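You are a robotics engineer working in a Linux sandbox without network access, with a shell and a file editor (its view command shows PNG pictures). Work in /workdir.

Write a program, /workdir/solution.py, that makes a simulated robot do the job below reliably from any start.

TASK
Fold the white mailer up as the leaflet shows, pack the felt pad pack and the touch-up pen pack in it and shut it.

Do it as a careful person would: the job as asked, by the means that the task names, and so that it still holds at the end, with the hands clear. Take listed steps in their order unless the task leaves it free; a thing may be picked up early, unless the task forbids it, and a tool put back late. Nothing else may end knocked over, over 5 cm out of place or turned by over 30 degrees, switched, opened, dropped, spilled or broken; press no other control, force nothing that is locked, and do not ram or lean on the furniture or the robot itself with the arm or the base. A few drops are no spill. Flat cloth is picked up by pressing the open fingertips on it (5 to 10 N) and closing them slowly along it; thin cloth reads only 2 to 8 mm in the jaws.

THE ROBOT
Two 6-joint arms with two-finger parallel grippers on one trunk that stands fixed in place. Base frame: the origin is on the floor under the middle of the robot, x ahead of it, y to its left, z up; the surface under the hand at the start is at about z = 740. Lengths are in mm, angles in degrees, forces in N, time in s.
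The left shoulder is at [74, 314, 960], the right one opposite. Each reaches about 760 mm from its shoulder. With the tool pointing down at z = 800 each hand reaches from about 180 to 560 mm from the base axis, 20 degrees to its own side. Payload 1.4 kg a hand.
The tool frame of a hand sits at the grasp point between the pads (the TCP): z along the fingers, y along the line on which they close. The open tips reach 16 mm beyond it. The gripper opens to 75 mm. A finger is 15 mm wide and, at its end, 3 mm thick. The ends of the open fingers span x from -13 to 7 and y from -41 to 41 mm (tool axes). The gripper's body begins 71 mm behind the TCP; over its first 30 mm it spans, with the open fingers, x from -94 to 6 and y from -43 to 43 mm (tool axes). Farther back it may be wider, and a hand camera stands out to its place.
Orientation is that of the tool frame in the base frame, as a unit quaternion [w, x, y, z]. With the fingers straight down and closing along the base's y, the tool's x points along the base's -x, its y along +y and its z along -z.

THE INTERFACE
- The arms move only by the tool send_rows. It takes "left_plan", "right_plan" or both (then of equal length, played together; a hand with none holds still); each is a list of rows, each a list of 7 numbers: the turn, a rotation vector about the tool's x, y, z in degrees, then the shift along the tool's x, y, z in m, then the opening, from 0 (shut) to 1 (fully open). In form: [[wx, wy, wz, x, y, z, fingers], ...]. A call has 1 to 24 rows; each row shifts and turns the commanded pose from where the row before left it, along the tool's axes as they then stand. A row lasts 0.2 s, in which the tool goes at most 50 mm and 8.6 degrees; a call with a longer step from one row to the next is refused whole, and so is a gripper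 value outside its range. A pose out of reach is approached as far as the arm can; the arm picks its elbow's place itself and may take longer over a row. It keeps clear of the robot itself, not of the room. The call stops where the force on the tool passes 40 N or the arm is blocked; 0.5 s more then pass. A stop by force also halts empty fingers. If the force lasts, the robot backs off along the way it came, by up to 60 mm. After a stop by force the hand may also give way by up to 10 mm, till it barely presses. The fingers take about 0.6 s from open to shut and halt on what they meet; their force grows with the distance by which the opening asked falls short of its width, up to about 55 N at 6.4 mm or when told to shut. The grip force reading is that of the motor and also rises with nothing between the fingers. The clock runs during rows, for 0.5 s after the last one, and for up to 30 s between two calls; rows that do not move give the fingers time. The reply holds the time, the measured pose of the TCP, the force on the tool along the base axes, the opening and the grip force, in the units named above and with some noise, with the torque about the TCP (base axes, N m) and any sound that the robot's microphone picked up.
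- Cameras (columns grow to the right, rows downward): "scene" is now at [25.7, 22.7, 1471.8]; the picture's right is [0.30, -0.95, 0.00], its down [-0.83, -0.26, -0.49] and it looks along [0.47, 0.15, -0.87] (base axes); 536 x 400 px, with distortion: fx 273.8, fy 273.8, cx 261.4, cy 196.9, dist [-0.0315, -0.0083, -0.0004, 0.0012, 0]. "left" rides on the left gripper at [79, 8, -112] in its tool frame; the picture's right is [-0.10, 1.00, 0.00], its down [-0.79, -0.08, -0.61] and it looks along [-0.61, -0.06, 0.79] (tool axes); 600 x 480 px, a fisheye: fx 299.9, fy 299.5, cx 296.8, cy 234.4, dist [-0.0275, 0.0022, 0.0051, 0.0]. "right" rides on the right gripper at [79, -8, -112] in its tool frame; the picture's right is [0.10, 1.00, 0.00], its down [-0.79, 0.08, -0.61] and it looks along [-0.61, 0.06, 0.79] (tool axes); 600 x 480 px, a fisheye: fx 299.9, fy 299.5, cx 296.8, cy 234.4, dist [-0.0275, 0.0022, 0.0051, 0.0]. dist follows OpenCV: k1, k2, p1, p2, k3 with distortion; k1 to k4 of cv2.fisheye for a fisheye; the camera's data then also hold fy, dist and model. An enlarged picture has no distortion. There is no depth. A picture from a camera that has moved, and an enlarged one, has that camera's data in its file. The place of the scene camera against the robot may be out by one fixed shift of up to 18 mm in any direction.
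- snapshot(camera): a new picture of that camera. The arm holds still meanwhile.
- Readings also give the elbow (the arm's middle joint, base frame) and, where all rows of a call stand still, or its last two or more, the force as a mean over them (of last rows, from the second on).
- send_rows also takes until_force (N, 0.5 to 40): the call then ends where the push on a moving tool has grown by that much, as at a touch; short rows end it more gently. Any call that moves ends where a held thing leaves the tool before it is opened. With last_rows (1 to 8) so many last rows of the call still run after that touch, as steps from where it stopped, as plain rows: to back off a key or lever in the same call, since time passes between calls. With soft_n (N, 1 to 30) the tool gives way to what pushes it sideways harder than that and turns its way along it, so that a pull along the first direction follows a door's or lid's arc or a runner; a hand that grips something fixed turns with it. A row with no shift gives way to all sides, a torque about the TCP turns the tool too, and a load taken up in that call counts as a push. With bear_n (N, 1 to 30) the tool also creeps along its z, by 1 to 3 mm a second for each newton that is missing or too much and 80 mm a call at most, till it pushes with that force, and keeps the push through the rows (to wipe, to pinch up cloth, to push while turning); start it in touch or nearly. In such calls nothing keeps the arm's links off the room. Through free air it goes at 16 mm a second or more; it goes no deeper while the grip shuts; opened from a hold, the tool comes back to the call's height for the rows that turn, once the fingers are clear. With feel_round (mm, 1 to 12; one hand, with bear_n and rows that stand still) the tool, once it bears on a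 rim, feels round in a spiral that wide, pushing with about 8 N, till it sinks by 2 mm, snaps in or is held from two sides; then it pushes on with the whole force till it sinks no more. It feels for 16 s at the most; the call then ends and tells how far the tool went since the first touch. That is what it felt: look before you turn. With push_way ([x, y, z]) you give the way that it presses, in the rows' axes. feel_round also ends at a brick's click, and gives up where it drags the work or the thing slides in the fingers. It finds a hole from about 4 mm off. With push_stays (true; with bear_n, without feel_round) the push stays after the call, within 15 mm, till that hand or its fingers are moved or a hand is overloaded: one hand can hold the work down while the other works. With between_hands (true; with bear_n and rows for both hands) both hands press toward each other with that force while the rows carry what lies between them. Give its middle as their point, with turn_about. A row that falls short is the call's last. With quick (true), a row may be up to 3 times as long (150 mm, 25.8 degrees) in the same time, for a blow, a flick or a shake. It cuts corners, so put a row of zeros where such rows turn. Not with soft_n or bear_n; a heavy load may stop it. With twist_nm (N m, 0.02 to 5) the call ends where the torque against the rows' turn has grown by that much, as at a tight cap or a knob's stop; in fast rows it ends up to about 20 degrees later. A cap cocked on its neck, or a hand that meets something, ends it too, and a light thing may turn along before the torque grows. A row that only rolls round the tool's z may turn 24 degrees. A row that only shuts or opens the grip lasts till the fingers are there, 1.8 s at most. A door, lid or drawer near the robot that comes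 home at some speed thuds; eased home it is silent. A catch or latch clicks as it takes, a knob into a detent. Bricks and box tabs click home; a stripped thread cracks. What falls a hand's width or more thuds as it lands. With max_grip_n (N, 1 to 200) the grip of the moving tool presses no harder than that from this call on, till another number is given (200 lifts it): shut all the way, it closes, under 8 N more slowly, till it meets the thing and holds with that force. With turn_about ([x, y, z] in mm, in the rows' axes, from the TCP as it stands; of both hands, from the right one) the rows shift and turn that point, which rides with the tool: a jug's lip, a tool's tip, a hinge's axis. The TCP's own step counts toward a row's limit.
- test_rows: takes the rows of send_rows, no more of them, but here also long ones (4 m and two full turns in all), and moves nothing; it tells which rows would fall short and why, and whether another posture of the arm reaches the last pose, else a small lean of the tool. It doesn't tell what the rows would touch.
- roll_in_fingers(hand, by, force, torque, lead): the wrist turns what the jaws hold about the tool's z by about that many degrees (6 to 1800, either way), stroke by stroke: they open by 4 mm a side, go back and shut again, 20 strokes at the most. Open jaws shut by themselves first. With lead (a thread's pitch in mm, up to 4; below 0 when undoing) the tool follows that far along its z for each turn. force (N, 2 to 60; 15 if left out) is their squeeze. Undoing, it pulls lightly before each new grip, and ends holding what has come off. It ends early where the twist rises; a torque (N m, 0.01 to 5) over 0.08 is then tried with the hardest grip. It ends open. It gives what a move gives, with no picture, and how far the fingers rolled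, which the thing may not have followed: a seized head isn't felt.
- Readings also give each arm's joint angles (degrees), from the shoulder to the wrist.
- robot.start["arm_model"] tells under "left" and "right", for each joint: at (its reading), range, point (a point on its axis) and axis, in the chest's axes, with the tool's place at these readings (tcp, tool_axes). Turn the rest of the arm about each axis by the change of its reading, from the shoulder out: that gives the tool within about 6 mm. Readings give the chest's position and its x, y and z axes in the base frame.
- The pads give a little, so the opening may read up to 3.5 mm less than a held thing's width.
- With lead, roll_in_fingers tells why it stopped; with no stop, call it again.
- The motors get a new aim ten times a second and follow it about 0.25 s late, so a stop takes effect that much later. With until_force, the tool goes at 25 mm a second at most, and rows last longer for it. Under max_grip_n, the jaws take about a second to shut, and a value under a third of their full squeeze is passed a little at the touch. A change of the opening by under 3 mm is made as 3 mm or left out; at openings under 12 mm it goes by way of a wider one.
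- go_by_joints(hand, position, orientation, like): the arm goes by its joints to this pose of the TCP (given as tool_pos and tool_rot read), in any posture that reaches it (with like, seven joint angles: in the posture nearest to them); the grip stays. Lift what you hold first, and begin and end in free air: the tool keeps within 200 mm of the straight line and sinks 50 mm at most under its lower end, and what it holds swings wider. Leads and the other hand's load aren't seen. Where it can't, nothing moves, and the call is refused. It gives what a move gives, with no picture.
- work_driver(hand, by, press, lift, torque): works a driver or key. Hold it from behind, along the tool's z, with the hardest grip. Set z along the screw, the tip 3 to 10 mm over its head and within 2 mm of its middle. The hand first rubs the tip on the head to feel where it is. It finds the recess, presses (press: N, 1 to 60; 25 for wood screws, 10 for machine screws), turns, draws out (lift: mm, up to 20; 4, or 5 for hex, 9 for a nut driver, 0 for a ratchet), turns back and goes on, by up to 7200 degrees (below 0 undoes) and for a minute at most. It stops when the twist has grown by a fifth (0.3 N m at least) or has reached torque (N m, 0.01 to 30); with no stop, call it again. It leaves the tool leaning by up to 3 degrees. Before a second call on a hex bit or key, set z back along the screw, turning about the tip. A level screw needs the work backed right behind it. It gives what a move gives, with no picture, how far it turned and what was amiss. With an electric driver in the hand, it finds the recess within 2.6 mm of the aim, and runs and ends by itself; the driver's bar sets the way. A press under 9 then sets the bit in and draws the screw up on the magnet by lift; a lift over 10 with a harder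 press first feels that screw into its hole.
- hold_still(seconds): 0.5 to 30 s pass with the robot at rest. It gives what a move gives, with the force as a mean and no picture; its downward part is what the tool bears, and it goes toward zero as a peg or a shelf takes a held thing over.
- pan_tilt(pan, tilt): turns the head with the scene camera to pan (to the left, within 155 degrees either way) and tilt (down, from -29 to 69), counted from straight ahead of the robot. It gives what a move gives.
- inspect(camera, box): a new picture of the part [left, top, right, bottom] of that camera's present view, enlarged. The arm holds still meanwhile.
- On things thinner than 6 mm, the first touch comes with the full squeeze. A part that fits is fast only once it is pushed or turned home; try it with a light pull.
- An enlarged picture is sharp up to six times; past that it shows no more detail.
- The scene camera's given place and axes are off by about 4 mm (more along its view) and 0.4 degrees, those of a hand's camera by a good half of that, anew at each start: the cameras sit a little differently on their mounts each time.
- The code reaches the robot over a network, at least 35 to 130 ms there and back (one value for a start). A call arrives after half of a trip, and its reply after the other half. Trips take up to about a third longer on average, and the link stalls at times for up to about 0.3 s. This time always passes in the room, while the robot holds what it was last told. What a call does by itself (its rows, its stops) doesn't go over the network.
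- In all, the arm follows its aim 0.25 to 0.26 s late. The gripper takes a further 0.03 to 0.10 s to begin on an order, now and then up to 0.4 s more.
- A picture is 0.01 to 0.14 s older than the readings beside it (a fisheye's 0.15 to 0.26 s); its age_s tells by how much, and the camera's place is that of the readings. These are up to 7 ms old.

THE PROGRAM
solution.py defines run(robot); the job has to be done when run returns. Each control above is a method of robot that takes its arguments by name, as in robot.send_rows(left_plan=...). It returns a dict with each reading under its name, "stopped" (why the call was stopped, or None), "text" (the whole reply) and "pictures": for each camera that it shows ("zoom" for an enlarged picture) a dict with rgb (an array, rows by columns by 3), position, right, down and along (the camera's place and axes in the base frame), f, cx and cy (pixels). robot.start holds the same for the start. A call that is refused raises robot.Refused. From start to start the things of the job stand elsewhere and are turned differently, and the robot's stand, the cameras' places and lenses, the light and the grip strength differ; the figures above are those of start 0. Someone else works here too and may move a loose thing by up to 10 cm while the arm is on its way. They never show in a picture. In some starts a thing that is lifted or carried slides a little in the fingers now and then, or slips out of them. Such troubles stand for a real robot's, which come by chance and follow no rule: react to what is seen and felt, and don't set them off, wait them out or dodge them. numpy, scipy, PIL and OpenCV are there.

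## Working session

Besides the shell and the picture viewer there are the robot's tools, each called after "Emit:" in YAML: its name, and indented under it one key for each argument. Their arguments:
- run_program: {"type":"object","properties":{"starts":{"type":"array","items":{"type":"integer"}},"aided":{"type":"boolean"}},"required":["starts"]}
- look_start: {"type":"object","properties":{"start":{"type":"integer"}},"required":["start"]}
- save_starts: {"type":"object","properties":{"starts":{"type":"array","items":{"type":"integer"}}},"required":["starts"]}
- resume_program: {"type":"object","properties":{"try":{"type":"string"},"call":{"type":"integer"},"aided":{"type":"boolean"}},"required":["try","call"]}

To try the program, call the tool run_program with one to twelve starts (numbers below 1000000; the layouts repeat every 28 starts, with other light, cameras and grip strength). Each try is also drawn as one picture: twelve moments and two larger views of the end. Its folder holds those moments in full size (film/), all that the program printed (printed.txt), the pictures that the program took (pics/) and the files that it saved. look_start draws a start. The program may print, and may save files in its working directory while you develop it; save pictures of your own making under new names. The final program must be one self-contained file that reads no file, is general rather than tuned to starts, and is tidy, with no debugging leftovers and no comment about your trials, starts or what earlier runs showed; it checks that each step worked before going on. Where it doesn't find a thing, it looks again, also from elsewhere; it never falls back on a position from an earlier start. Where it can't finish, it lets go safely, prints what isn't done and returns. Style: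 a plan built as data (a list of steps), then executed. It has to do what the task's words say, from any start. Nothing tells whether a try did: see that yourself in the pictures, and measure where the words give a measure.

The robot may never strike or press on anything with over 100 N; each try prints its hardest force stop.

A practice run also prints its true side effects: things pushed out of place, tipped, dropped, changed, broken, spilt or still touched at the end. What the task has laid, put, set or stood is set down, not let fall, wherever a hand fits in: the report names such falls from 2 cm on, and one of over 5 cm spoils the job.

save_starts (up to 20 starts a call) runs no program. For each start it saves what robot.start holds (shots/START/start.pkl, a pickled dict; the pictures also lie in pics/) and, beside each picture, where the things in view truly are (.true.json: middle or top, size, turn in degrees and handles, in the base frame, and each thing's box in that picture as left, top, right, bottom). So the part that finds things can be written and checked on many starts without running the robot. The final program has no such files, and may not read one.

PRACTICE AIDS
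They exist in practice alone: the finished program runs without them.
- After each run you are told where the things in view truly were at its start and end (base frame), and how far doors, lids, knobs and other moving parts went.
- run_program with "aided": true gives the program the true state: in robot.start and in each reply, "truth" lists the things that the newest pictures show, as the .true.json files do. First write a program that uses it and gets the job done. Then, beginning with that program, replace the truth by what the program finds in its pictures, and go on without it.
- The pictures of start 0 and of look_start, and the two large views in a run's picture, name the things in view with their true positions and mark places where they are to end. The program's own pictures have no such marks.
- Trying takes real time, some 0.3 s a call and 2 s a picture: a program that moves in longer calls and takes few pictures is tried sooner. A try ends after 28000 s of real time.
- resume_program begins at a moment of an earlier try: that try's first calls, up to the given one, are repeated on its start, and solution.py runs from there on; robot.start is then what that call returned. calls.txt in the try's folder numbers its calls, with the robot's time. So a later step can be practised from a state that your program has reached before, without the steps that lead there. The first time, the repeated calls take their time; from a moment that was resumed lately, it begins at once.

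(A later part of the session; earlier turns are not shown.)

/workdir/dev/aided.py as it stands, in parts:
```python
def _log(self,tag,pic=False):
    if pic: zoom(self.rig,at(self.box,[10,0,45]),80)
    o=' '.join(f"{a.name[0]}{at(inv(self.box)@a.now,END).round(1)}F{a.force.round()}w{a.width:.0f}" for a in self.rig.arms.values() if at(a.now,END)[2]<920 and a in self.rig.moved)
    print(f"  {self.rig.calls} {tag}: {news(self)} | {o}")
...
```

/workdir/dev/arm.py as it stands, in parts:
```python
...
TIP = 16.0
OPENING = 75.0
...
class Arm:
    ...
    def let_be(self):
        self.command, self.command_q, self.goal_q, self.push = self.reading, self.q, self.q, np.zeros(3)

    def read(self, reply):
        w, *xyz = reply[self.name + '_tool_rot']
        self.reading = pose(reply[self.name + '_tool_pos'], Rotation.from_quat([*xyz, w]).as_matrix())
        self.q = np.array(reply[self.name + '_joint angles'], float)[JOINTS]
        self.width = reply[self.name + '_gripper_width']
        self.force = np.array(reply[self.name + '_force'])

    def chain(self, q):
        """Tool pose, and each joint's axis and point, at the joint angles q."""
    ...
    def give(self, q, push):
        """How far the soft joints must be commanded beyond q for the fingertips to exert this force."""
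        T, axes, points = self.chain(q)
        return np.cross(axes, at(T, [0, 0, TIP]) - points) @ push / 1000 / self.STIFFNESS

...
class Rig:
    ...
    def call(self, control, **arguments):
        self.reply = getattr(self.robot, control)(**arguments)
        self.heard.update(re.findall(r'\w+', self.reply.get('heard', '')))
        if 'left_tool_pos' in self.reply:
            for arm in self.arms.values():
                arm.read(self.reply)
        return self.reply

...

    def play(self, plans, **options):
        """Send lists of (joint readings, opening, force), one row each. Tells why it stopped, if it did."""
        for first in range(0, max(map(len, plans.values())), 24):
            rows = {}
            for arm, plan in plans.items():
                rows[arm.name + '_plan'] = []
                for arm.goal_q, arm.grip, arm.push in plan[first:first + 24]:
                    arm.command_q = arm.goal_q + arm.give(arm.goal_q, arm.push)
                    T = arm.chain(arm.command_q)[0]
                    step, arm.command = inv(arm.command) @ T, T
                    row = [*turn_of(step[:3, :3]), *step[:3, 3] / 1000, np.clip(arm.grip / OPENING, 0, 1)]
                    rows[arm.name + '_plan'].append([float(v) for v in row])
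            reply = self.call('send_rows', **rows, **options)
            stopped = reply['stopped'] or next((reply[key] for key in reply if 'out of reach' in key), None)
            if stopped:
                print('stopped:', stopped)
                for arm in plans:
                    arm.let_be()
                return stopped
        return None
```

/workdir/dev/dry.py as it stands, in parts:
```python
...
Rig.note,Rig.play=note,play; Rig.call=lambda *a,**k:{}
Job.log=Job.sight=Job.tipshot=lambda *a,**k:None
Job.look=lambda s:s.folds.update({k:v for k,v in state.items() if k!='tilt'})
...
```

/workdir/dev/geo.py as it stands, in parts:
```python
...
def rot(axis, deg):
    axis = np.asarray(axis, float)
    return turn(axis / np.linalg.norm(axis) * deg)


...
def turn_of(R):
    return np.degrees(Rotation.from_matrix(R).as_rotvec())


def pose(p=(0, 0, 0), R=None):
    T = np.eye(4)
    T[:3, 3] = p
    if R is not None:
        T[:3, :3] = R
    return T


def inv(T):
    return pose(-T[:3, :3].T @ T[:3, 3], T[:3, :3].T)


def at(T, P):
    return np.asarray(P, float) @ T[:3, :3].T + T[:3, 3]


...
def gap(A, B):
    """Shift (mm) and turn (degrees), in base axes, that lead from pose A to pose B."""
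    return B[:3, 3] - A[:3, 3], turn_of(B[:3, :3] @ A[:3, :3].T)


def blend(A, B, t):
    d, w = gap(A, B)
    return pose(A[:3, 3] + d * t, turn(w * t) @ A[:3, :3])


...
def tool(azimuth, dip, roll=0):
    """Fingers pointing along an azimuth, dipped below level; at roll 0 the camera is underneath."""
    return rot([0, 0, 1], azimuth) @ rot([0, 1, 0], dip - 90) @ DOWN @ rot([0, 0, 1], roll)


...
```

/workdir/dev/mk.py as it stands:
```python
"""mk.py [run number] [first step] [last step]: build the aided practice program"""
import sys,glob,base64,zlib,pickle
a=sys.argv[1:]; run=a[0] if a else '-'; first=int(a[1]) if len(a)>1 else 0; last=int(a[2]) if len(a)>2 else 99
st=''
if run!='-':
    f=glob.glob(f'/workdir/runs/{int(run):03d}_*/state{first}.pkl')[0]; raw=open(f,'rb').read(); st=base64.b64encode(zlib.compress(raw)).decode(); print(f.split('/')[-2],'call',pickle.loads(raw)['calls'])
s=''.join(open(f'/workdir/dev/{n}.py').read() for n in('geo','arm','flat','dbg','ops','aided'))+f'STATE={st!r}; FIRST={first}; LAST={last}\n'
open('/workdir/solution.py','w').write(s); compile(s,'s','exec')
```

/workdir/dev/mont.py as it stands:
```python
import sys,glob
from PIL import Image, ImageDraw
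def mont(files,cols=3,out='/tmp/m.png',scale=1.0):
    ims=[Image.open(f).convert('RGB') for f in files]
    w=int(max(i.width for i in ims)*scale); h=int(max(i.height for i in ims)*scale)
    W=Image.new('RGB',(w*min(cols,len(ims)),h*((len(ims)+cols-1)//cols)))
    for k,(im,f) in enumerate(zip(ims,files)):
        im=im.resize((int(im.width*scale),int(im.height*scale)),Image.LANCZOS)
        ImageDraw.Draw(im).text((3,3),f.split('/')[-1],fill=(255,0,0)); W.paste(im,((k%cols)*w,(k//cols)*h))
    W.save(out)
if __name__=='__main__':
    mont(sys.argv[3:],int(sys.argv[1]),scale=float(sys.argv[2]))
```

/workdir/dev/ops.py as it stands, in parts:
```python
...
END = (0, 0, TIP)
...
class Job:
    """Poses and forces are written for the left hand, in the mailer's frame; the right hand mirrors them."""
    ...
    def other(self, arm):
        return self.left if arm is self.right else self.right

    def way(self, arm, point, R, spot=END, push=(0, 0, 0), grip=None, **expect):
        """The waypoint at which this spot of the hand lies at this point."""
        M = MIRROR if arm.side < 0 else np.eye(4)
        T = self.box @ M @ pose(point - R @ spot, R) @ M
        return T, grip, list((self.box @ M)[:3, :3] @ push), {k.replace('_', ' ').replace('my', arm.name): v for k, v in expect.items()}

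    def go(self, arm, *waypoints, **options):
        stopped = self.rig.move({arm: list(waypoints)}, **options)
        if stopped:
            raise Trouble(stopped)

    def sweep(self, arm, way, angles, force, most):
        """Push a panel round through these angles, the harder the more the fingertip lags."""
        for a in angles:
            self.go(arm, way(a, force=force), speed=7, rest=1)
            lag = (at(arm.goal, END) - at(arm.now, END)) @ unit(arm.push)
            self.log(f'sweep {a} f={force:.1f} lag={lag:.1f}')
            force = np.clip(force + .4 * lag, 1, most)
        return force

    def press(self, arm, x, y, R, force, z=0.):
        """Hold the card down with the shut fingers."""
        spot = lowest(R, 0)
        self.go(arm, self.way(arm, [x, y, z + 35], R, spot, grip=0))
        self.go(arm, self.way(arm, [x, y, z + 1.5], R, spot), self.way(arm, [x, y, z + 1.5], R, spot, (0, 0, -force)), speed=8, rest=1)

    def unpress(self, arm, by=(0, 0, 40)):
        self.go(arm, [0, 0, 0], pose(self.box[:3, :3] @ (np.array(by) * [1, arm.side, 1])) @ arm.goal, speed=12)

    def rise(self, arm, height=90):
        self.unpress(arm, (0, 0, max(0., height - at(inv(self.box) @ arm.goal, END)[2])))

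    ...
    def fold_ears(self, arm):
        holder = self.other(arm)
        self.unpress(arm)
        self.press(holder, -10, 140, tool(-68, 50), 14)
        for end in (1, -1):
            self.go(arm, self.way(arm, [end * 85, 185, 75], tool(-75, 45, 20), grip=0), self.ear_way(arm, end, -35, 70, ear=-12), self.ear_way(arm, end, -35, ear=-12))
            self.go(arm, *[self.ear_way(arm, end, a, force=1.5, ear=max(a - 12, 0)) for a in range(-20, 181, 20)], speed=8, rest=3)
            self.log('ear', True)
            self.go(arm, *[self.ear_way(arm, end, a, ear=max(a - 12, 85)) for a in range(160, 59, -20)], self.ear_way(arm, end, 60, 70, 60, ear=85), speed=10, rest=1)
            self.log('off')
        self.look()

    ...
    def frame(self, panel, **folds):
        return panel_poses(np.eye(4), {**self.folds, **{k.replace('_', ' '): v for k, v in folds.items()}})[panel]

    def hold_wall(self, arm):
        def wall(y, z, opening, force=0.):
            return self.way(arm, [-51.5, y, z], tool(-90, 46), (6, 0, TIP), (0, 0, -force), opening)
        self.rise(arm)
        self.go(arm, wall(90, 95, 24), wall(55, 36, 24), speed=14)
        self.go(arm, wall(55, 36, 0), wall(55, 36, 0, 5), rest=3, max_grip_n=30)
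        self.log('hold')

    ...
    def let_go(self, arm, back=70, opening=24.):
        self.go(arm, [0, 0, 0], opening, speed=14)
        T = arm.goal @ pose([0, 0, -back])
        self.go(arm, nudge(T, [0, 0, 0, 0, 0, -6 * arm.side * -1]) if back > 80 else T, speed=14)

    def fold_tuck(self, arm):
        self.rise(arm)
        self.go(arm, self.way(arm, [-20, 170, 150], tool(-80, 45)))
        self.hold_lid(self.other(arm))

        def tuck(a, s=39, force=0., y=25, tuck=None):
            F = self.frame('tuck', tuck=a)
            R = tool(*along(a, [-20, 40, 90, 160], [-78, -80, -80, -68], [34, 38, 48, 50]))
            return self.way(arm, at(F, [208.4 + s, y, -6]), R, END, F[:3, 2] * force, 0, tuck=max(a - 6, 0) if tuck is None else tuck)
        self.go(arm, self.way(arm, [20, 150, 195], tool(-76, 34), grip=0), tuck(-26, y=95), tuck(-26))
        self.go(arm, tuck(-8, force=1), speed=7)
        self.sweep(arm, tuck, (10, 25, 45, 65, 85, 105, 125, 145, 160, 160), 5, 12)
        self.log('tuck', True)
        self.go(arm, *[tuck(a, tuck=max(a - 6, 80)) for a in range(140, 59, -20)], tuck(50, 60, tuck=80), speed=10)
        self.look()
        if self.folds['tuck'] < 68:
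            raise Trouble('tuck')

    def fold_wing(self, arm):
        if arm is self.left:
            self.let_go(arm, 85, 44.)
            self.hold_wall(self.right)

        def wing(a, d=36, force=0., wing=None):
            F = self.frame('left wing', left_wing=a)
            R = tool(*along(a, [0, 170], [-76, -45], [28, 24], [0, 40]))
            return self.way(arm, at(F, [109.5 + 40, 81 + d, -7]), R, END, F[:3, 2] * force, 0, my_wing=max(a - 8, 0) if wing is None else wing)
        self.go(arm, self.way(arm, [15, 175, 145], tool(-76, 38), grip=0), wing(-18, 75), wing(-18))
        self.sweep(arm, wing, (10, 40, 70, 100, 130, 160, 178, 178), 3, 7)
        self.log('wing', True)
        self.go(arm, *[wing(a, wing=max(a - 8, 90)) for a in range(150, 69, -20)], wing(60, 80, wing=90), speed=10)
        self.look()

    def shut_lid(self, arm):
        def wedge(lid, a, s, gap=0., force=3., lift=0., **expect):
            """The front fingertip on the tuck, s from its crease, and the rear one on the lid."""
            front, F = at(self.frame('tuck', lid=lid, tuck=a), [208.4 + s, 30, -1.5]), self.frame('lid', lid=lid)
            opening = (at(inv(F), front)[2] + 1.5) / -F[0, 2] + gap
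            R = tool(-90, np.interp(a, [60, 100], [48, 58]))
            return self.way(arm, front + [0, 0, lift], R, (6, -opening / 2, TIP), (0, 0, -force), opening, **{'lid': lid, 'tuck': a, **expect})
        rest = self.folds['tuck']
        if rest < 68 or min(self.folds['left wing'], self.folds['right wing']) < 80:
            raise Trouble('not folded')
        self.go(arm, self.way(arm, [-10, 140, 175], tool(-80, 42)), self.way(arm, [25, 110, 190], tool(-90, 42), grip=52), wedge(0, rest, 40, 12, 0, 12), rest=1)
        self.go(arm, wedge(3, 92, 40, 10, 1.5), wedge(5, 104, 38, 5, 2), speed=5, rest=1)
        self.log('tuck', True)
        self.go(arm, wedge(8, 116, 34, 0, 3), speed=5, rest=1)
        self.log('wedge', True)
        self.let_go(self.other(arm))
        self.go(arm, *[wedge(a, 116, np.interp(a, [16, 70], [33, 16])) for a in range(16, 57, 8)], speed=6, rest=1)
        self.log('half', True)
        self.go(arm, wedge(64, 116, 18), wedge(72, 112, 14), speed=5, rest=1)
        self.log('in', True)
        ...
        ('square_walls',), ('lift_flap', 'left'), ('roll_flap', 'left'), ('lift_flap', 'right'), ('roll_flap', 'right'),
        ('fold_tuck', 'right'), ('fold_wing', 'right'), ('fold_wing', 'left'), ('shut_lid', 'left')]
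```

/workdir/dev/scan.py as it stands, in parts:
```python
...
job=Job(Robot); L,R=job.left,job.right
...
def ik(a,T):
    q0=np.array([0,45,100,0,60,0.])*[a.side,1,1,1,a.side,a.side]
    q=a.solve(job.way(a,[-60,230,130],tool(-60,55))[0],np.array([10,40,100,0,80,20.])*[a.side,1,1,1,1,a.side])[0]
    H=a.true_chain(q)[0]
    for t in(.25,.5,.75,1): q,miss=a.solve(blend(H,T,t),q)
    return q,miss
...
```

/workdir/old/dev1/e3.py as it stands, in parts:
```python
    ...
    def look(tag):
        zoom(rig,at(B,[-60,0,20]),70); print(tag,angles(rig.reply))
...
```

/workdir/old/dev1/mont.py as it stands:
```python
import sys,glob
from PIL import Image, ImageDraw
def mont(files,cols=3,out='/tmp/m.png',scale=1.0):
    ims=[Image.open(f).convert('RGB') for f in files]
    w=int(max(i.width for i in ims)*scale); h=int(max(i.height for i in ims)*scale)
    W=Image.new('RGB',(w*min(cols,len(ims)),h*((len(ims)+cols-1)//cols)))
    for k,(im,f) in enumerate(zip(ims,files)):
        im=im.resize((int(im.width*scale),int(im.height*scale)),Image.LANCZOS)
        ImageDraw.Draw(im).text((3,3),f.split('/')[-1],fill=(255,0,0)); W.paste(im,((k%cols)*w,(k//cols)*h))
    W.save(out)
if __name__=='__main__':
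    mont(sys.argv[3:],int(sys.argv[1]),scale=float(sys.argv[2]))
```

```bash
cd /workdir/dev; head -c 1500 ../runs/051_start6/calls.txt | tail -c 300; echo; tail -20 ../runs/051_start6/calls.txt | cut -c1-200 | head -8; cat > t.py <<'E'
from scan import *
for a in (L,R):
  for c in [(435,60,0),(457,-28,7)]:
    job.box=pose([*c[:2],741.4],rot(Z,c[2]))
    for p,Rt in (([28,25,189],tool(-80,38)),([13,25,166],tool(-80,48))):
        q,miss=ik(a,job.way(a,np.array(p,float),Rt)[0])
        T,ax,pt=a.chain(q); J=np.cross(ax,at(T,END)-pt)
        C=np.radians(J.T@np.diag(1/a.STIFFNESS)@J/1000)
        print(a.name,c,q,'\n',C.round(2).tolist())
E
python3 t.py
```

```text
d_rows
63 144.0 s send_rows
64 144.1 s inspect
65 148.3 s send_rows
66 148.4 s inspect
67 149.6 s send_rows
68 180.2 s hold_still
69 185.6 s send_rows
70 186.8 s send_rows
71 186.9 s inspect
72 187.0 s inspect
73 187.1 s inspect
74 189.5 s send_rows
75 193.2 s send_rows
76 195.7 s send_rows
77 199.9
186 406.1 s send_rows
187 408.7 s send_rows
188 411.9 s send_rows
189 412.9 s send_rows
190 414.1 s send_rows
191 415.3 s send_rows
192 416.5 s send_rows
193 417.7 s send_rows
left (435, 60, 0) [ 14.6  20.8  93.9  32.8  44.2 -53.3] 
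 [[3.55, 0.54, 1.05], [0.54, 2.05, -1.15], [1.05, -1.15, 2.21]]
left (435, 60, 0) [ 18.8  21.6  93.3  37.3  54.1 -53.5] 
 [[3.92, 0.22, 1.2], [0.22, 2.43, -1.17], [1.2, -1.17, 1.85]]
left (457, -28, 7) [ 25.9  25.8  88.6  19.6  54.7 -33.5] 
 [[3.54, 0.65, 1.39], [0.65, 2.2, -1.33], [1.39, -1.33, 2.92]]
left (457, -28, 7) [ 29.6  29.   83.6  29.5  62.6 -35.1] 
 [[3.81, 0.3, 1.44], [0.3, 2.64, -1.41], [1.44, -1.41, 2.43]]
right (435, 60, 0) [ 29.9  28.4  84.3  22.9  52.8 -36.3] 
 [[3.68, -0.53, 1.2], [-0.53, 2.1, 1.42], [1.2, 1.42, 2.85]]
right (435, 60, 0) [ 33.6  31.4  79.6  32.4  61.  -38. ] 
 [[3.89, -0.2, 1.26], [-0.2, 2.59, 1.49], [1.26, 1.49, 2.38]]
right (457, -28, 7) [ 17.7  32.   76.7  42.7  42.5 -58.5] 
 [[3.6, -0.47, 0.82], [-0.47, 2.13, 1.2], [0.82, 1.2, 2.23]]
right (457, -28, 7) [ 21.4  32.2  77.   46.1  52.4 -58.6] 
 [[3.95, -0.18, 0.99], [-0.18, 2.53, 1.21], [0.99, 1.21, 1.88]]
```

```bash
cd /workdir/dev; python3 - <<'E'
s=open('ops.py').read()
a=s.index("    def sweep(self"); b=s.index("    def press(self")
s=s[:a]+'''    def sweep(self, arm, way, start, end, force, most, stride=18):
        """Push a panel round its crease, never far ahead of it, and the harder the more the fingertip lags."""
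        angles = np.arange(start - 10, end + 20, 2.)
        tips = np.array([at(way(a)[0], END) for a in angles])
        reached, tired = start, 0
        while reached < end - 3 and tired < 3:
            aim = min(reached + stride, end + 4)
            self.go(arm, (way(aim)[0], way(aim - 10, force=force)[2], way(aim)[3]), speed=7, rest=1)
            before, reached = reached, angles[np.linalg.norm(tips - at(arm.now, END), axis=1).argmin()]
            self.log(f'sweep {aim:.0f} f={force:.1f} got {reached:.0f} tip {at(inv(self.box) @ arm.now, END).round()}')
            tired += force >= most and reached < before + 4
            force = np.clip(force + np.clip(.13 * (aim - reached), -1, 2), 1, most)
        return reached

'''+s[b:]
s=s.replace("self.sweep(arm, tuck, (10, 25, 45, 65, 85, 105, 125, 145, 160, 160), 5, 12)","self.sweep(arm, tuck, -8, 165, 4, 10)")
s=s.replace("self.sweep(arm, wing, (10, 40, 70, 100, 130, 160, 178, 178), 3, 7)","self.sweep(arm, wing, -18, 186, 2, 7, 26)")
s=s.replace("""        def tuck(a, s=39, force=0., y=25, tuck=None):
""","""        def tuck(a, s=None, force=0., y=15, tuck=None):
            s = s or np.interp(a, [90, 150], [45, 39])
""")
open('ops.py','w').write(s)
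s=open('aided.py').read()
s=s.replace("if at(a.now,END)[2]<920 and a in self.rig.moved)","if at(a.now,END)[2]<920 and a in self.rig.moved and 'sweep' not in tag)")
open('aided.py','w').write(s)
s=open('dry.py').read()
s=s.replace("Job.log=","Arm.now=property(lambda a:a.goal); Job.log=")
open('dry.py','w').write(s)
E
python3 dry.py 10 13 457 -28 7 l:-4| grep -v -E 'tip./(front|tuck|left wing|right wing):-[5-7]@[0-9]+ $' | cut -c1-170; python3 mk.py 47 10 14
```

```text
10 fold_tuck ['right'] row 1211
   line 289 rows 1286-1289: Rtip+/tuck:-4@1287 
   line 289 rows 1293-1295: Rtip+/tuck:-4@1293 
11 fold_wing ['right'] row 1328
   line 306 rows 1373-1376: Rfinger-/tuck:-5@1375 
12 fold_wing ['left'] row 1392
   line 306 rows 1459-1462: Rtip+/front:-6@1459 Lfinger+/tuck:-5@1461 
13 shut_lid ['left'] row 1478
rows 1562
047_start6 call 182
```

Emit:
resume_program:
  try: "047_start6"
  call: 182
  aided: true

```text
start 6: the program ran to its end; ended at 477 s after 56 calls; force stops 0; side effects: ck box front is still touched; picture: runs/052_start6/film.png
truly, at the start (base frame, mm): white mailer middle [450.0, -18.0, 741.0], turned -83.0 degrees; felt pad pack middle [523.0, -311.0, 748.0], turned -80.0 degrees; white mailer inside top [454.0, -18.0, 743.0], turned -83.0 degrees; touch-up pen pack middle [541.0, 303.0, 748.0], turned -81.0 degrees; white mailer right front ear middle [385.0, -139.0, 741.0], turned to -0.0 degrees (shut 90.0, open 0.0); white mailer front wall middle [370.0, -28.0, 741.0], turned to 0.0 degrees (shut 90.0, open 0.0); white mailer right outer wall middle [464.0, -140.0, 741.0], turned to -0.0 degrees (shut 90.0, open 0.0); white mailer right wall top middle [468.0, -172.0, 741.0], turned to -0.0 degrees (shut 90.0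, open 0.0); white mailer right inner wall middle [472.0, -203.0, 741.0], turned to -0.0 degrees (shut 90.0, open 0.0); white mailer left front ear middle [359.0, 84.0, 741.0], turned to -0.0 degrees (shut 90.0, open 0.0); white mailer right back ear middle [542.0, -121.0, 741.0], turned to 0.0 degrees (shut 90.0, open 0.0); white mailer back wall middle [530.0, -9.0, 741.0], turned to -0.0 degrees (shut 90.0, open 0.0); white mailer left outer wall middle [436.0, 103.0, 741.0], turned to -0.0 degrees (shut 90.0, open 0.0); white mailer left wall top middle [432.0, 135.0, 741.0], turned to -0.0 degrees (shut 90.0, open 0.0); white mailer left back ear middle [516.0, 102.0, 741.0], turned to 0.0 degrees (shut 90.0, open 0.0); white mailer right lid wing middle [621.0, -102.0, 741.0], turned to 0.0 degrees (shut 90.0, open 0.0)
truly, at the end (base frame, mm): white mailer middle [460.0, -29.0, 742.0], turned -83.0 degrees; felt pad pack middle [523.0, -311.0, 748.0], turned -80.0 degrees; white mailer inside top [464.0, -28.0, 743.0], turned -83.0 degrees; touch-up pen pack middle [541.0, 303.0, 748.0], turned -81.0 degrees; white mailer right wall top middle [471.0, -118.0, 800.0], turned to 80.4 degrees (shut 90.0, open 0.0); white mailer right outer wall middle [472.0, -121.0, 771.0], turned to 89.6 degrees (shut 90.0, open 0.0); white mailer front wall middle [409.0, -35.0, 770.0], turned to 89.9 degrees (shut 90.0, open 0.0); white mailer left wall top middle [449.0, 61.0, 800.0], turned to 81.9 degrees (shut 90.0, open 0.0); white mailer left lid wing middle [483.0, 57.0, 851.0], turned to 88.4 degrees (shut 90.0, open 0.0); white mailer left front ear middle [420.0, 57.0, 769.0], turned to 89.4 degrees (shut 90.0, open 0.0); white mailer left outer wall middle [449.0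, 64.0, 771.0], turned to 89.6 degrees (shut 90.0, open 0.0); white mailer left inner wall middle [450.0, 57.0, 772.0], turned to 97.3 degrees (shut 90.0, open 0.0); white mailer right lid wing middle [506.0, -114.0, 850.0], turned to 66.6 degrees (shut 90.0, open 0.0); white mailer back wall middle [512.0, -22.0, 771.0], turned to 89.1 degrees (shut 90.0, open 0.0); white mailer lid middle [514.0, -22.0, 849.0], turned to -1.4 degrees (shut 90.0, open 0.0); white mailer tuck flap middle [492.0, -25.0, 907.0], turned to 74.9 degrees (shut 90.0, open 0.0)
truly, parts that move: white mailer right front ear turns from 90 (shut) to 0 (open) degrees: -0 at the start, -0 to 89.5 on the way, 89.5 at the end; white mailer front wall turns from 90 (shut) to 0 (open) degrees: 0 at the start, 0 to 90.7 on the way, 89.9 at the end; white mailer right outer wall turns from 90 (shut) to 0 (open) degrees: -0 at the start, -0 to 89.6 on the way, 89.6 at the end; white mailer right wall top turns from 90 (shut) to 0 (open) degrees: -0 at the start, -0 to 80.4 on the way, 80.4 at the end; white mailer right inner wall turns from 90 (shut) to 0 (open) degrees: -0 at the start, -0 to 98.8 on the way, 98.8 at the end; white mailer left front ear turns from 90 (shut) to 0 (open) degrees: -0 at the start, -0 to 89.5 on the way, 89.4 at the end; white mailer right back ear turns from 90 (shut) to 0 (open) degrees: 0 at the start, 0 to 0 on the way, 0 at the end; white mailer back wall turns from 90 (shut) to 0 (open) degrees: -0 at the start, -0 to 91.1 on the way, 89.1 at the end
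ck=40 @453,-29,741 | 
  195 sweep 76 f=7.1 got 82 tip [ 11. -15. 171.]: tuck=74 @453,-29,742 | 
  196 sweep 100 f=6.3 got 106 tip [  8. -17. 152.]: tuck=105 | 
  197 sweep 124 f=5.6 got 126 tip [ 17. -17. 137.]: lw=4 tuck=128 @453,-30,743 y5 t1 | 
  198 sweep 144 f=5.3 got 146 tip [ 28. -18. 128.]: lid=2 tuck=145 @452,-30,745 y6 t3 | 
  199 sweep 164 f=5.0 got 166 tip [ 40. -17. 123.]: lid=3 tuck=158 @455,-28,745 y7 t4 | 
  200 tuck:  | r[ 40.5 -17.  123.3]F[-5. -2.  2.]w0
  look [455.  -28.1] front=89 back=90 lid=3 tuck=83 lfe=89 lbe=89 lw=4 lo=90 lt=82 li=97 rfe=89 rbe=89 rw=5 ro=90 rt=80 ri=99
== 11 fold_wing ['right'] call 204
  206 sweep 8 f=2.0 got 12 tip [  48. -118.   97.]: lid=2 rw=19 tuck=83 @454,-28,744 y6 t3 | 
  207 sweep 38 f=1.5 got 36 tip [  34. -115.   96.]: lw=5 rfe=89 rw=34 @453,-28,744 y5 t2 | 
  208 sweep 62 f=1.7 got 60 tip [  22. -104.   98.]: rw=54 @452,-28,743 | 
  209 sweep 86 f=2.0 got 84 tip [ 14. -91.  96.]: rw=77 @453,-28,743 y6 | 
  210 sweep 110 f=2.3 got 112 tip [ 14. -75.  97.]: lw=4 rw=102 | 
  211 sweep 138 f=2.0 got 140 tip [ 22. -59.  97.]: rw=127 @454,-28,743 | 
  212 sweep 166 f=1.7 got 166 tip [ 34. -49.  98.]: rw=150 @455,-28,743 y7 | 
  213 sweep 190 f=1.7 got 192 tip [ 50. -47.  99.]: lw=2 rw=161 tuck=75 @459,-27,745 y8 t4 | 
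  214 wing:  | r[ 49.7 -46.6  98.9]F[-5. -2.  2.]w0
  look [459.  -27.3] front=89 back=90 lid=2 tuck=83 lfe=89 lbe=89 lw=3 lo=90 lt=82 li=97 rfe=89 rbe=89 rw=67 ro=90 rt=80 ri=99
== 12 fold_wing ['left'] call 218
  223 hold: front=90 lw=6 rfe=90 rw=67 @460,-28,742 y7 t0 | r[-51.9 -51.2  39.8]F[-0. -0.  7.]w3
  225 sweep 8 f=2.0 got 16 tip [ 47. 118.  95.]: lw=14 | 
  226 sweep 42 f=1.0 got 38 tip [ 33. 116.  95.]: back=91 front=91 lfe=90 lw=28 @459,-28,742 t1 | 
  227 sweep 64 f=1.5 got 62 tip [ 20. 105.  95.]: front=90 lw=51 | 
  228 sweep 88 f=1.8 got 84 tip [15. 92. 96.]: lw=75 lid=3 @460,-28,742 | 
  229 sweep 110 f=2.3 got 112 tip [13. 74. 98.]: lw=102 t0 | 
  230 sweep 138 f=2.0 got 138 tip [22. 60. 99.]: lw=124 @460,-29,742 | 
  231 sweep 164 f=2.0 got 164 tip [35. 51. 98.]: lfe=89 lw=146 lid=-3 | 
  232 sweep 190 f=2.0 got 194 tip [51. 47. 98.]: back=88 lw=170 lid=-4 @461,-29,742 | 
  233 wing:  | l[51.3 46.6 98.1]F[-4.  0.  2.]w0
  look [460.2 -28.6] front=90 back=89 lid=2 tuck=83 lfe=89 lbe=89 lw=88 lo=90 lt=82 li=97 rfe=90 rbe=89 rw=67 ro=90 rt=80 ri=99
== 13 shut_lid ['left'] call 237
TROUBLE not folded
  238 end: back=89 lw=88 @460,-29,742 | l[-18.2 130.4  94.3]F[-1. -1. -2.]w0
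```

```bash
cd /workdir; python3 dev/mont.py 2 0.9 $(ls runs/052*/pics/*zoom.png | sed -n '2p;6p;9p;13p')
```

```text
(no output)
```

View /tmp/m.png

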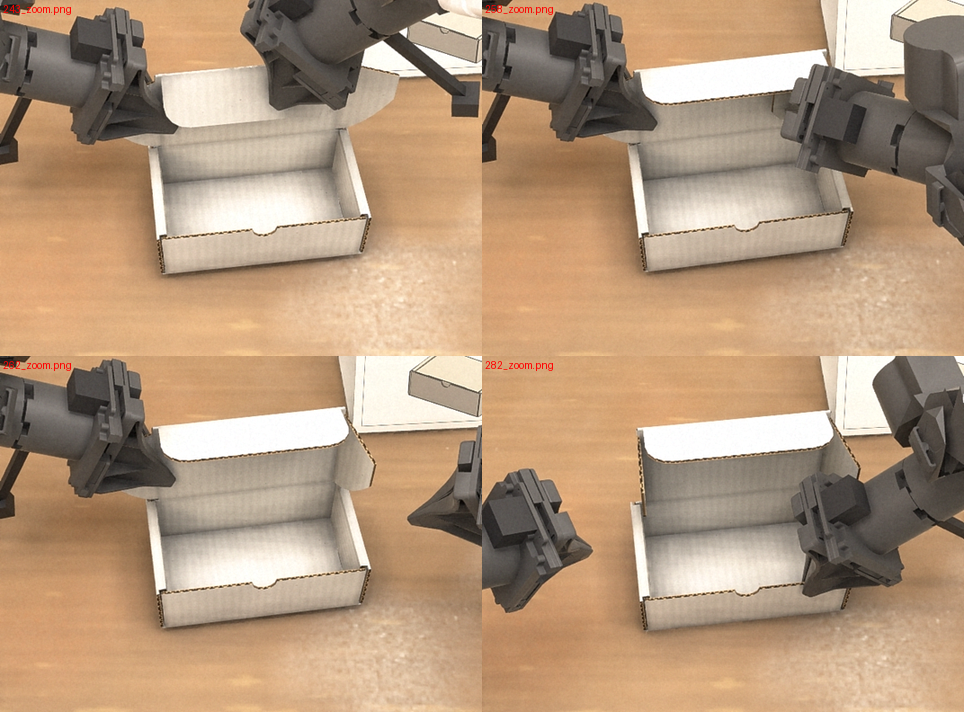

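```bash
cd /workdir/dev; python3 - <<'E'
s=open('ops.py').read()
s=s.replace("""        if arm is self.left:
            self.let_go(arm, 85, 44.)
            self.hold_wall(self.right)

""","")
a=s.index("        self.go(arm, self.way(arm, [15, 175, 145]"); b=s.index("    def shut_lid(")
s=s[:a]+'''        self.go(arm, self.way(arm, [15, 175, 145], tool(-76, 38), grip=0))
        for dwell in (5, 20, 30):
            start = self.folds[arm.name + ' wing'] - 22
            self.go(arm, wing(start, 75), wing(start))
            self.sweep(arm, wing, start, 178, 2, 7, 26)
            self.rig.call('hold_still', seconds=dwell)
            self.log('wing')
            self.go(arm, *[wing(a, force=1, wing=a - 8) for a in range(160, 99, -20)], wing(80, wing=90), speed=6)
            self.log('back')
            self.go(arm, wing(60, wing=90), wing(60, 80, wing=90), speed=8)
            self.look()
            if self.folds[arm.name + ' wing'] > 83:
                break

    def change_hold(self):
        self.let_go(self.left, 85, 44.)
        self.hold_wall(self.right)

'''+s[b:]
s=s.replace("('fold_wing', 'right'), ('fold_wing', 'left')","('fold_wing', 'right'), ('change_hold',), ('fold_wing', 'left')")
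s=s.replace("            self.log(f'sweep {aim:.0f} f={force:.1f} got {reached:.0f} tip {at(inv(self.box) @ arm.now, END).round()}')\n","")
open('ops.py','w').write(s)
s=open('mk.py').read()
s=s.replace("state{first}.pkl","state{a[3] if len(a)>3 else first}.pkl")
open('mk.py','w').write(s)
E
python3 dry.py 10 14 457 -28 7 l:-6| cut -c1-170 | tail -5; python3 mk.py 52 11 15 12
```

```text
12 change_hold [] row 1398
13 fold_wing ['left'] row 1425
   line 304 rows 1437-1440: Ltip-/left wing:-6@1438 
14 shut_lid ['left'] row 1490
rows 1574
052_start6 call 218
```

Emit:
resume_program:
  try: "052_start6"
  call: 218
  aided: true

```text
start 6: the program ran to its end; ended at 532 s after 53 calls; force stops 0; side effects: ck box flap is still touched; picture: runs/053_start6/film.png
truly, at the start (base frame, mm): white mailer middle [450.0, -18.0, 741.0], turned -83.0 degrees; felt pad pack middle [523.0, -311.0, 748.0], turned -80.0 degrees; white mailer inside top [454.0, -18.0, 743.0], turned -83.0 degrees; touch-up pen pack middle [541.0, 303.0, 748.0], turned -81.0 degrees; white mailer right front ear middle [385.0, -139.0, 741.0], turned to -0.0 degrees (shut 90.0, open 0.0); white mailer front wall middle [370.0, -28.0, 741.0], turned to 0.0 degrees (shut 90.0, open 0.0); white mailer right outer wall middle [464.0, -140.0, 741.0], turned to -0.0 degrees (shut 90.0, open 0.0); white mailer right wall top middle [468.0, -172.0, 741.0], turned to -0.0 degrees (shut 90.0, open 0.0); white mailer right inner wall middle [472.0, -203.0, 741.0], turned to -0.0 degrees (shut 90.0, open 0.0); white mailer left front ear middle [359.0, 84.0, 741.0], turned to -0.0 degrees (shut 90.0, open 0.0); white mailer right back ear middle [542.0, -121.0, 741.0],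 turned to 0.0 degrees (shut 90.0, open 0.0); white mailer back wall middle [530.0, -9.0, 741.0], turned to -0.0 degrees (shut 90.0, open 0.0); white mailer left outer wall middle [436.0, 103.0, 741.0], turned to -0.0 degrees (shut 90.0, open 0.0); white mailer left wall top middle [432.0, 135.0, 741.0], turned to -0.0 degrees (shut 90.0, open 0.0); white mailer left back ear middle [516.0, 102.0, 741.0], turned to 0.0 degrees (shut 90.0, open 0.0); white mailer right lid wing middle [621.0, -102.0, 741.0], turned to 0.0 degrees (shut 90.0, open 0.0)
truly, at the end (base frame, mm): white mailer middle [441.0, -29.0, 741.0], turned -82.0 degrees; felt pad pack middle [523.0, -311.0, 748.0], turned -80.0 degrees; touch-up pen pack middle [541.0, 303.0, 748.0], turned -81.0 degrees; white mailer tuck flap middle [397.0, -35.0, 839.0], turned to 87.8 degrees (shut 90.0, open 0.0); white mailer lid middle [453.0, -28.0, 829.0], turned to 53.0 degrees (shut 90.0, open 0.0); white mailer left lid wing middle [429.0, 51.0, 813.0], turned to 93.6 degrees (shut 90.0, open 0.0); white mailer right lid wing middle [451.0, -109.0, 813.0], turned to 95.1 degrees (shut 90.0, open 0.0); white mailer left wall top middle [429.0, 60.0, 800.0], turned to 81.9 degrees (shut 90.0, open 0.0); white mailer right wall top middle [454.0, -118.0, 800.0], turned to 80.4 degrees (shut 90.0, open 0.0); white mailer front wall middle [390.0, -36.0, 770.0], turned to 89.4 degrees (shut 90.0, open 0.0); white mailer left inner wall middle [430.0, 57.0, 772.0], turned to 97.3 degrees (shut 90.0, open 0.0); white mailer left front ear middle [400.0, 56.0, 769.0], turned to 89.4 degrees (shut 90.0, open 0.0); white mailer left outer wall middle [429.0, 64.0, 771.0], turned to 89.6 degrees (shut 90.0,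 open 0.0); white mailer right inner wall middle [453.0, -115.0, 772.0], turned to 98.8 degrees (shut 90.0, open 0.0); white mailer right outer wall middle [454.0, -122.0, 771.0], turned to 89.6 degrees (shut 90.0, open 0.0); white mailer back wall middle [492.0, -22.0, 771.0], turned to 90.1 degrees (shut 90.0, open 0.0)
truly, parts that move: white mailer right front ear turns from 90 (shut) to 0 (open) degrees: -0 at the start, -0 to 89.5 on the way, 89.5 at the end; white mailer front wall turns from 90 (shut) to 0 (open) degrees: 0 at the start, 0 to 90.8 on the way, 89.4 at the end; white mailer right outer wall turns from 90 (shut) to 0 (open) degrees: -0 at the start, -0 to 89.6 on the way, 89.6 at the end; white mailer right wall top turns from 90 (shut) to 0 (open) degrees: -0 at the start, -0 to 80.4 on the way, 80.4 at the end; white mailer right inner wall turns from 90 (shut) to 0 (open) degrees: -0 at the start, -0 to 98.8 on the way, 98.8 at the end; white mailer left front ear turns from 90 (shut) to 0 (open) degrees: -0 at the start, -0 to 89.5 on the way, 89.4 at the end; white mailer right back ear turns from 90 (shut) to 0 (open) degrees: 0 at the start, 0 to 0 on the way, 0 at the end; white mailer back wall turns from 90 (shut) to 0 (open) degrees: -0 at the start, -0 to 91.2 on the way, 90.1 at the end
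== 11 fold_wing ['right'] call 218
  226 wing: back=90 li=97 lo=90 lt=82 lw=2 rfe=89 ri=99 ro=90 rt=80 rw=161 tuck=75 @459,-28,744 y8 t3 | r[ 42.5 -46.3  97.4]F[-2. -1.  0.]w0
  227 back: lfe=89 lw=3 rw=95 @459,-27,744 | r[ 16.5 -96.   97.4]F[-2. -0.  1.]w0
  look [458.7 -27.5] front=89 back=90 tuck=83 lfe=89 lbe=89 lw=3 lo=90 lt=82 li=97 rfe=89 rbe=89 rw=95 ro=90 rt=80 ri=99
== 12 change_hold [] call 231
  236 hold: front=90 lw=5 rfe=90 @461,-27,742 y7 t0 | r[-50.3 -52.3  39.4]F[2. 2. 7.]w3
== 13 fold_wing ['left'] call 236
  247 wing: back=88 lw=160 lid=-3 @462,-29,741 y6 | l[46.6 46.  97.8]F[-2.  1.  1.]w0
  248 back: lw=94 @462,-28,742 y7 | l[17.5 95.6 95.8]F[-0.  0. -2.]w0
  look [462.  -28.2] front=90 back=89 tuck=83 lfe=89 lbe=89 lw=94 lo=90 lt=82 li=97 rfe=90 rbe=89 rw=95 ro=90 rt=80 ri=99
== 14 shut_lid ['left'] call 252
  255 tuck: back=90 lid=2 tuck=109 @462,-28,741 | l[ 29.9  25.6 146.9]F[ 3. -1.  2.]w44
  257 wedge: lid=5 tuck=122 | l[ 27.7  25.5 138.7]F[ 3. -1.  3.]w33
  261 half: lid=38 tuck=135 @461,-29,741 | l[-4.7 23.8 99.7]F[ 2. -0.  7.]w36
  263 in: lid=50 tuck=132 | l[-8.8 23.  84.6]F[-3.  3. 10.]w45
  264 down: lfe=90 lid=74 tuck=112 @445,-32,745 t4 | l[-33.7  21.2  71.8]F[-3.  3. 15.]w53
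  265 press: lid=83 @446,-32,750 t9 | l[-29.   21.7  68. ]F[-3.  5. 15.]w53
  266 press: lfe=89 lid=88 tuck=111 @446,-32,751 t10 | l[-27.   23.1  64.5]F[-1.  2. 18.]w53
  look [441.1 -29.1] front=89 back=89 lid=53 tuck=88 lfe=89 lbe=89 lw=94 lo=90 lt=82 li=97 rfe=90 rbe=89 rw=95 ro=90 rt=80 ri=99
== end call 271
```

```bash
cd /workdir; python3 dev/mont.py 2 0.9 $(ls runs/053*/pics/*zoom.png | tail -7 | sed -n '2p;3p;4p;7p')
```

```text
(no output)
```

View /tmp/m.png

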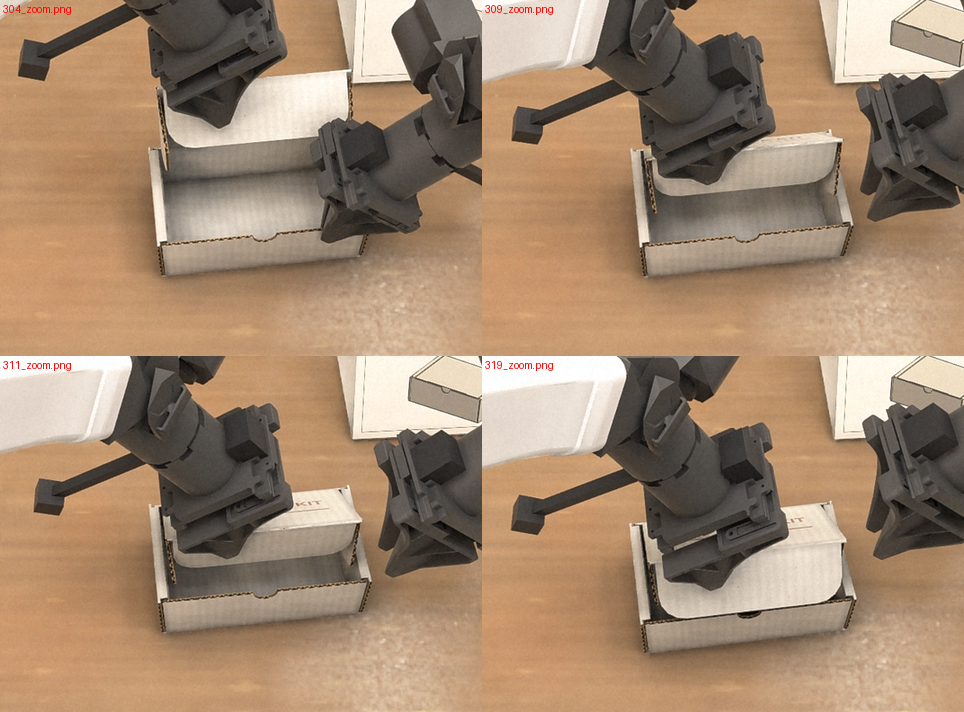

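```bash
cd /workdir/dev; python3 - <<'E'
s=open('ops.py').read()
a=s.index("        self.go(arm, wedge(3, 92, 40, 10, 1.5)"); b=s.index("        self.unpress(arm)\n        self.rise(self.other(arm), 120)")
s=s[:a]+'''        self.go(arm, wedge(2, 92, 40, 12, 1.5), wedge(4, 104, 38, 8, 2), wedge(6, 112, 34, 5, 2), speed=5, rest=1)
        self.log('wedge')
        self.let_go(self.other(arm))
        force = np.array([-1., 0, -3])
        for lid in (16, 26, 36, 45, 53, 60, 66, 71):
            T = wedge(lid, 112, np.interp(lid, [16, 71], [32, 15]), np.interp(lid, [16, 71], [4, 1]))
            self.go(arm, (T[0], T[1], list(self.box[:3, :3] @ force), T[3]), speed=6, rest=1)
            lag = self.box[:3, :3].T @ (at(arm.goal, END) - at(arm.now, END))
            self.log(f'lid {lid} f={force} lag={lag}', lid == 71)
            force = np.clip(force + lag * [.15, 0, .3], [-4, 0, -11], [4, 0, -1])

        def top(lid, force=0., u=62):
            return self.way(arm, at(self.frame('lid', lid=lid), [109.5 + u, 30, -1.5]), tool(-90, 60), (6, 32, TIP), (0, 0, -force), 64, lid=lid, tuck=200 - lid * 1.22)
        self.go(arm, top(72, 3, 58), speed=4, rest=2)
        self.log('open')
        self.go(arm, top(82, 3), top(90, 4), speed=4, rest=2)
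        self.log('down', True)
        for force in (10, 18, 26):
            self.go(arm, top(90, force), rest=3)
            self.log('press')
        self.go(arm, top(90, 1), rest=2)
        self.log('ease')
        self.go(arm, top(80, 0), rest=2, speed=4)
        self.log('ease')
'''+s[b:]
open('ops.py','w').write(s)
E
python3 dry.py 14 14 457 -28 7 l:2| cut -c1-170 | tail -12; python3 mk.py 53 14 15
```

```text
14 shut_lid ['left'] row 1490
   line 329 rows 1504-1513: Rtip+/front:-6@1504 
   line 331 rows 1514-1515: Rtip+/front:-6@1514 
rows 1598
053_start6 call 252
```

Emit:
resume_program:
  try: "053_start6"
  call: 252
  aided: true

```text
start 6: the program ran to its end; ended at 520 s after 8 calls; force stops 0; side effects: ck box lid is still touched; ck box flap is still touched; picture: runs/054_start6/film.png
truly, at the start (base frame, mm): white mailer middle [450.0, -18.0, 741.0], turned -83.0 degrees; felt pad pack middle [523.0, -311.0, 748.0], turned -80.0 degrees; white mailer inside top [454.0, -18.0, 743.0], turned -83.0 degrees; touch-up pen pack middle [541.0, 303.0, 748.0], turned -81.0 degrees; white mailer right front ear middle [385.0, -139.0, 741.0], turned to -0.0 degrees (shut 90.0, open 0.0); white mailer front wall middle [370.0, -28.0, 741.0], turned to 0.0 degrees (shut 90.0, open 0.0); white mailer right outer wall middle [464.0, -140.0, 741.0], turned to -0.0 degrees (shut 90.0, open 0.0); white mailer right wall top middle [468.0, -172.0, 741.0], turned to -0.0 degrees (shut 90.0, open 0.0); white mailer right inner wall middle [472.0, -203.0, 741.0], turned to -0.0 degrees (shut 90.0, open 0.0); white mailer left front ear middle [359.0, 84.0, 741.0], turned to -0.0 degrees (shut 90.0, open 0.0); white mailer right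 back ear middle [542.0, -121.0, 741.0], turned to 0.0 degrees (shut 90.0, open 0.0); white mailer back wall middle [530.0, -9.0, 741.0], turned to -0.0 degrees (shut 90.0, open 0.0); white mailer left outer wall middle [436.0, 103.0, 741.0], turned to -0.0 degrees (shut 90.0, open 0.0); white mailer left wall top middle [432.0, 135.0, 741.0], turned to -0.0 degrees (shut 90.0, open 0.0); white mailer left back ear middle [516.0, 102.0, 741.0], turned to 0.0 degrees (shut 90.0, open 0.0); white mailer right lid wing middle [621.0, -102.0, 741.0], turned to 0.0 degrees (shut 90.0, open 0.0)
truly, at the end (base frame, mm): white mailer middle [456.0, -31.0, 742.0], turned -83.0 degrees; felt pad pack middle [523.0, -311.0, 748.0], turned -80.0 degrees; white mailer inside top [460.0, -31.0, 743.0], turned -83.0 degrees; touch-up pen pack middle [541.0, 303.0, 748.0], turned -81.0 degrees; white mailer tuck flap middle [459.0, -31.0, 872.0], turned to 127.6 degrees (shut 90.0, open 0.0); white mailer lid middle [489.0, -27.0, 847.0], turned to 18.0 degrees (shut 90.0, open 0.0); white mailer left lid wing middle [460.0, 51.0, 840.0], turned to 93.6 degrees (shut 90.0, open 0.0); white mailer right wall top middle [467.0, -121.0, 800.0], turned to 80.4 degrees (shut 90.0, open 0.0); white mailer right lid wing middle [479.0, -109.0, 840.0], turned to 95.1 degrees (shut 90.0, open 0.0); white mailer right outer wall middle [467.0, -124.0, 771.0], turned to 89.6 degrees (shut 90.0, open 0.0); white mailer right inner wall middle [466.0, -117.0, 772.0], turned to 98.8 degrees (shut 90.0, open 0.0); white mailer left wall top middle [445.0, 58.0, 800.0], turned to 81.9 degrees (shut 90.0, open 0.0); white mailer left inner wall middle [446.0, 55.0, 772.0], turned to 97.3 degrees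 (shut 90.0, open 0.0); white mailer back wall middle [506.0, -25.0, 771.0], turned to 91.3 degrees (shut 90.0, open 0.0); white mailer left outer wall middle [445.0, 62.0, 771.0], turned to 89.6 degrees (shut 90.0, open 0.0); white mailer left front ear middle [416.0, 55.0, 769.0], turned to 89.5 degrees (shut 90.0, open 0.0)
truly, parts that move: white mailer right front ear turns from 90 (shut) to 0 (open) degrees: -0 at the start, -0 to -0 on the way, -0 at the end; white mailer front wall turns from 90 (shut) to 0 (open) degrees: 0 at the start, 0 to 90.8 on the way, 89.9 at the end; white mailer right outer wall turns from 90 (shut) to 0 (open) degrees: -0 at the start, -0 to 89.6 on the way, 89.6 at the end; white mailer right wall top turns from 90 (shut) to 0 (open) degrees: -0 at the start, -0 to 80.4 on the way, 80.4 at the end; white mailer right inner wall turns from 90 (shut) to 0 (open) degrees: -0 at the start, -0 to 98.8 on the way, 98.8 at the end; white mailer left front ear turns from 90 (shut) to 0 (open) degrees: -0 at the start, -0 to 89.5 on the way, 89.5 at the end; white mailer right back ear turns from 90 (shut) to 0 (open) degrees: 0 at the start, 0 to 0 on the way, 0 at the end; white mailer back wall turns from 90 (shut) to 0 (open) degrees: -0 at the start, -0 to 91.3 on the way, 91.3 at the end
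== 14 shut_lid ['left'] call 252
  254 wedge: back=90 front=90 lfe=89 li=97 lo=90 lt=82 lw=94 lid=4 ri=99 ro=90 rt=80 rw=95 tuck=116 @462,-28,741 y7 t0 | l[ 30.5  25.5 142.4]F[-1.  2.  1.]w39
  257 lid 16 f=[-1.  0. -3.] lag=[ 0.  -0.7  3.6]: back=91 lfe=90 lid=8 tuck=120 @461,-28,741 | l[ 18.4  25.7 134.9]F[ 3. -1.  3.]w36
  258 lid 26 f=[-1.   0.  -1.9] lag=[-4.6 -0.5  1.1]: lid=13 tuck=124 @460,-29,741 | l[ 11.7  25.4 129.4]F[ 3. -0.  4.]w35
    259 {'stopped in row 4 (left hand)': 'the held thing left the tool; the commanded pose is now the measured one'}
stopped: stopped in row 4 (left hand): the held thing left the tool; the commanded pose is now the measured one
TROUBLE stopped in row 4 (left hand): the held thing left the tool; the commanded pose is now the measured one
  260 end: lid=18 tuck=128 @456,-31,742 | l[  3.9  22.9 123.6]F[ 0. -0. -0.]w35
```

```bash
cd /workdir/dev; python3 - <<'E'
s=open('arm.py').read()
a=s.index("    def play(self, plans")
s=s[:a]+'''    def play(self, plans, carrying=False, **options):
        """Send lists of (joint readings, opening, force), one row each. Tells why it stopped, if it did."""
        while any(plans.values()):
            rows = {}
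            for arm, plan in plans.items():
                rows[arm.name + '_plan'] = []
                for arm.goal_q, arm.grip, arm.push in plan[:24]:
                    arm.command_q = arm.goal_q + arm.give(arm.goal_q, arm.push)
                    T = arm.chain(arm.command_q)[0]
                    d, w = gap(arm.command, T)
                    T = blend(arm.command, T, 1 / max(1, np.linalg.norm(d) / 49, np.linalg.norm(w) / 8.5))
                    step, arm.command = inv(arm.command) @ T, T
                    row = [*turn_of(step[:3, :3]), *step[:3, 3] / 1000, np.clip(arm.grip / OPENING, 0, 1)]
                    rows[arm.name + '_plan'].append([float(v) for v in row])
            reply, done = self.call('send_rows', **rows, **options), 24
            stopped = reply['stopped'] or next((reply[key] for key in reply if 'out of reach' in key), None)
            if stopped:
                for arm in plans:
                    arm.let_be()
                if carrying or 'left the tool' not in stopped:
                    return stopped
                done = min(int(re.search(r'row (\\d+)', stopped).group(1)), min(map(len, plans.values())) - 1)
            plans = {arm: plan[done:] for arm, plan in plans.items()}
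        return None
'''
open('arm.py','w').write(s)
s=open('ops.py').read()
s=s.replace("force = np.array([-1., 0, -3])","force = np.array([-1., 0, -4])").replace("[4, 0, -1])","[4, 0, -4])")
open('ops.py','w').write(s)
E
python3 mk.py 53 14 15
```

```text
053_start6 call 252
```

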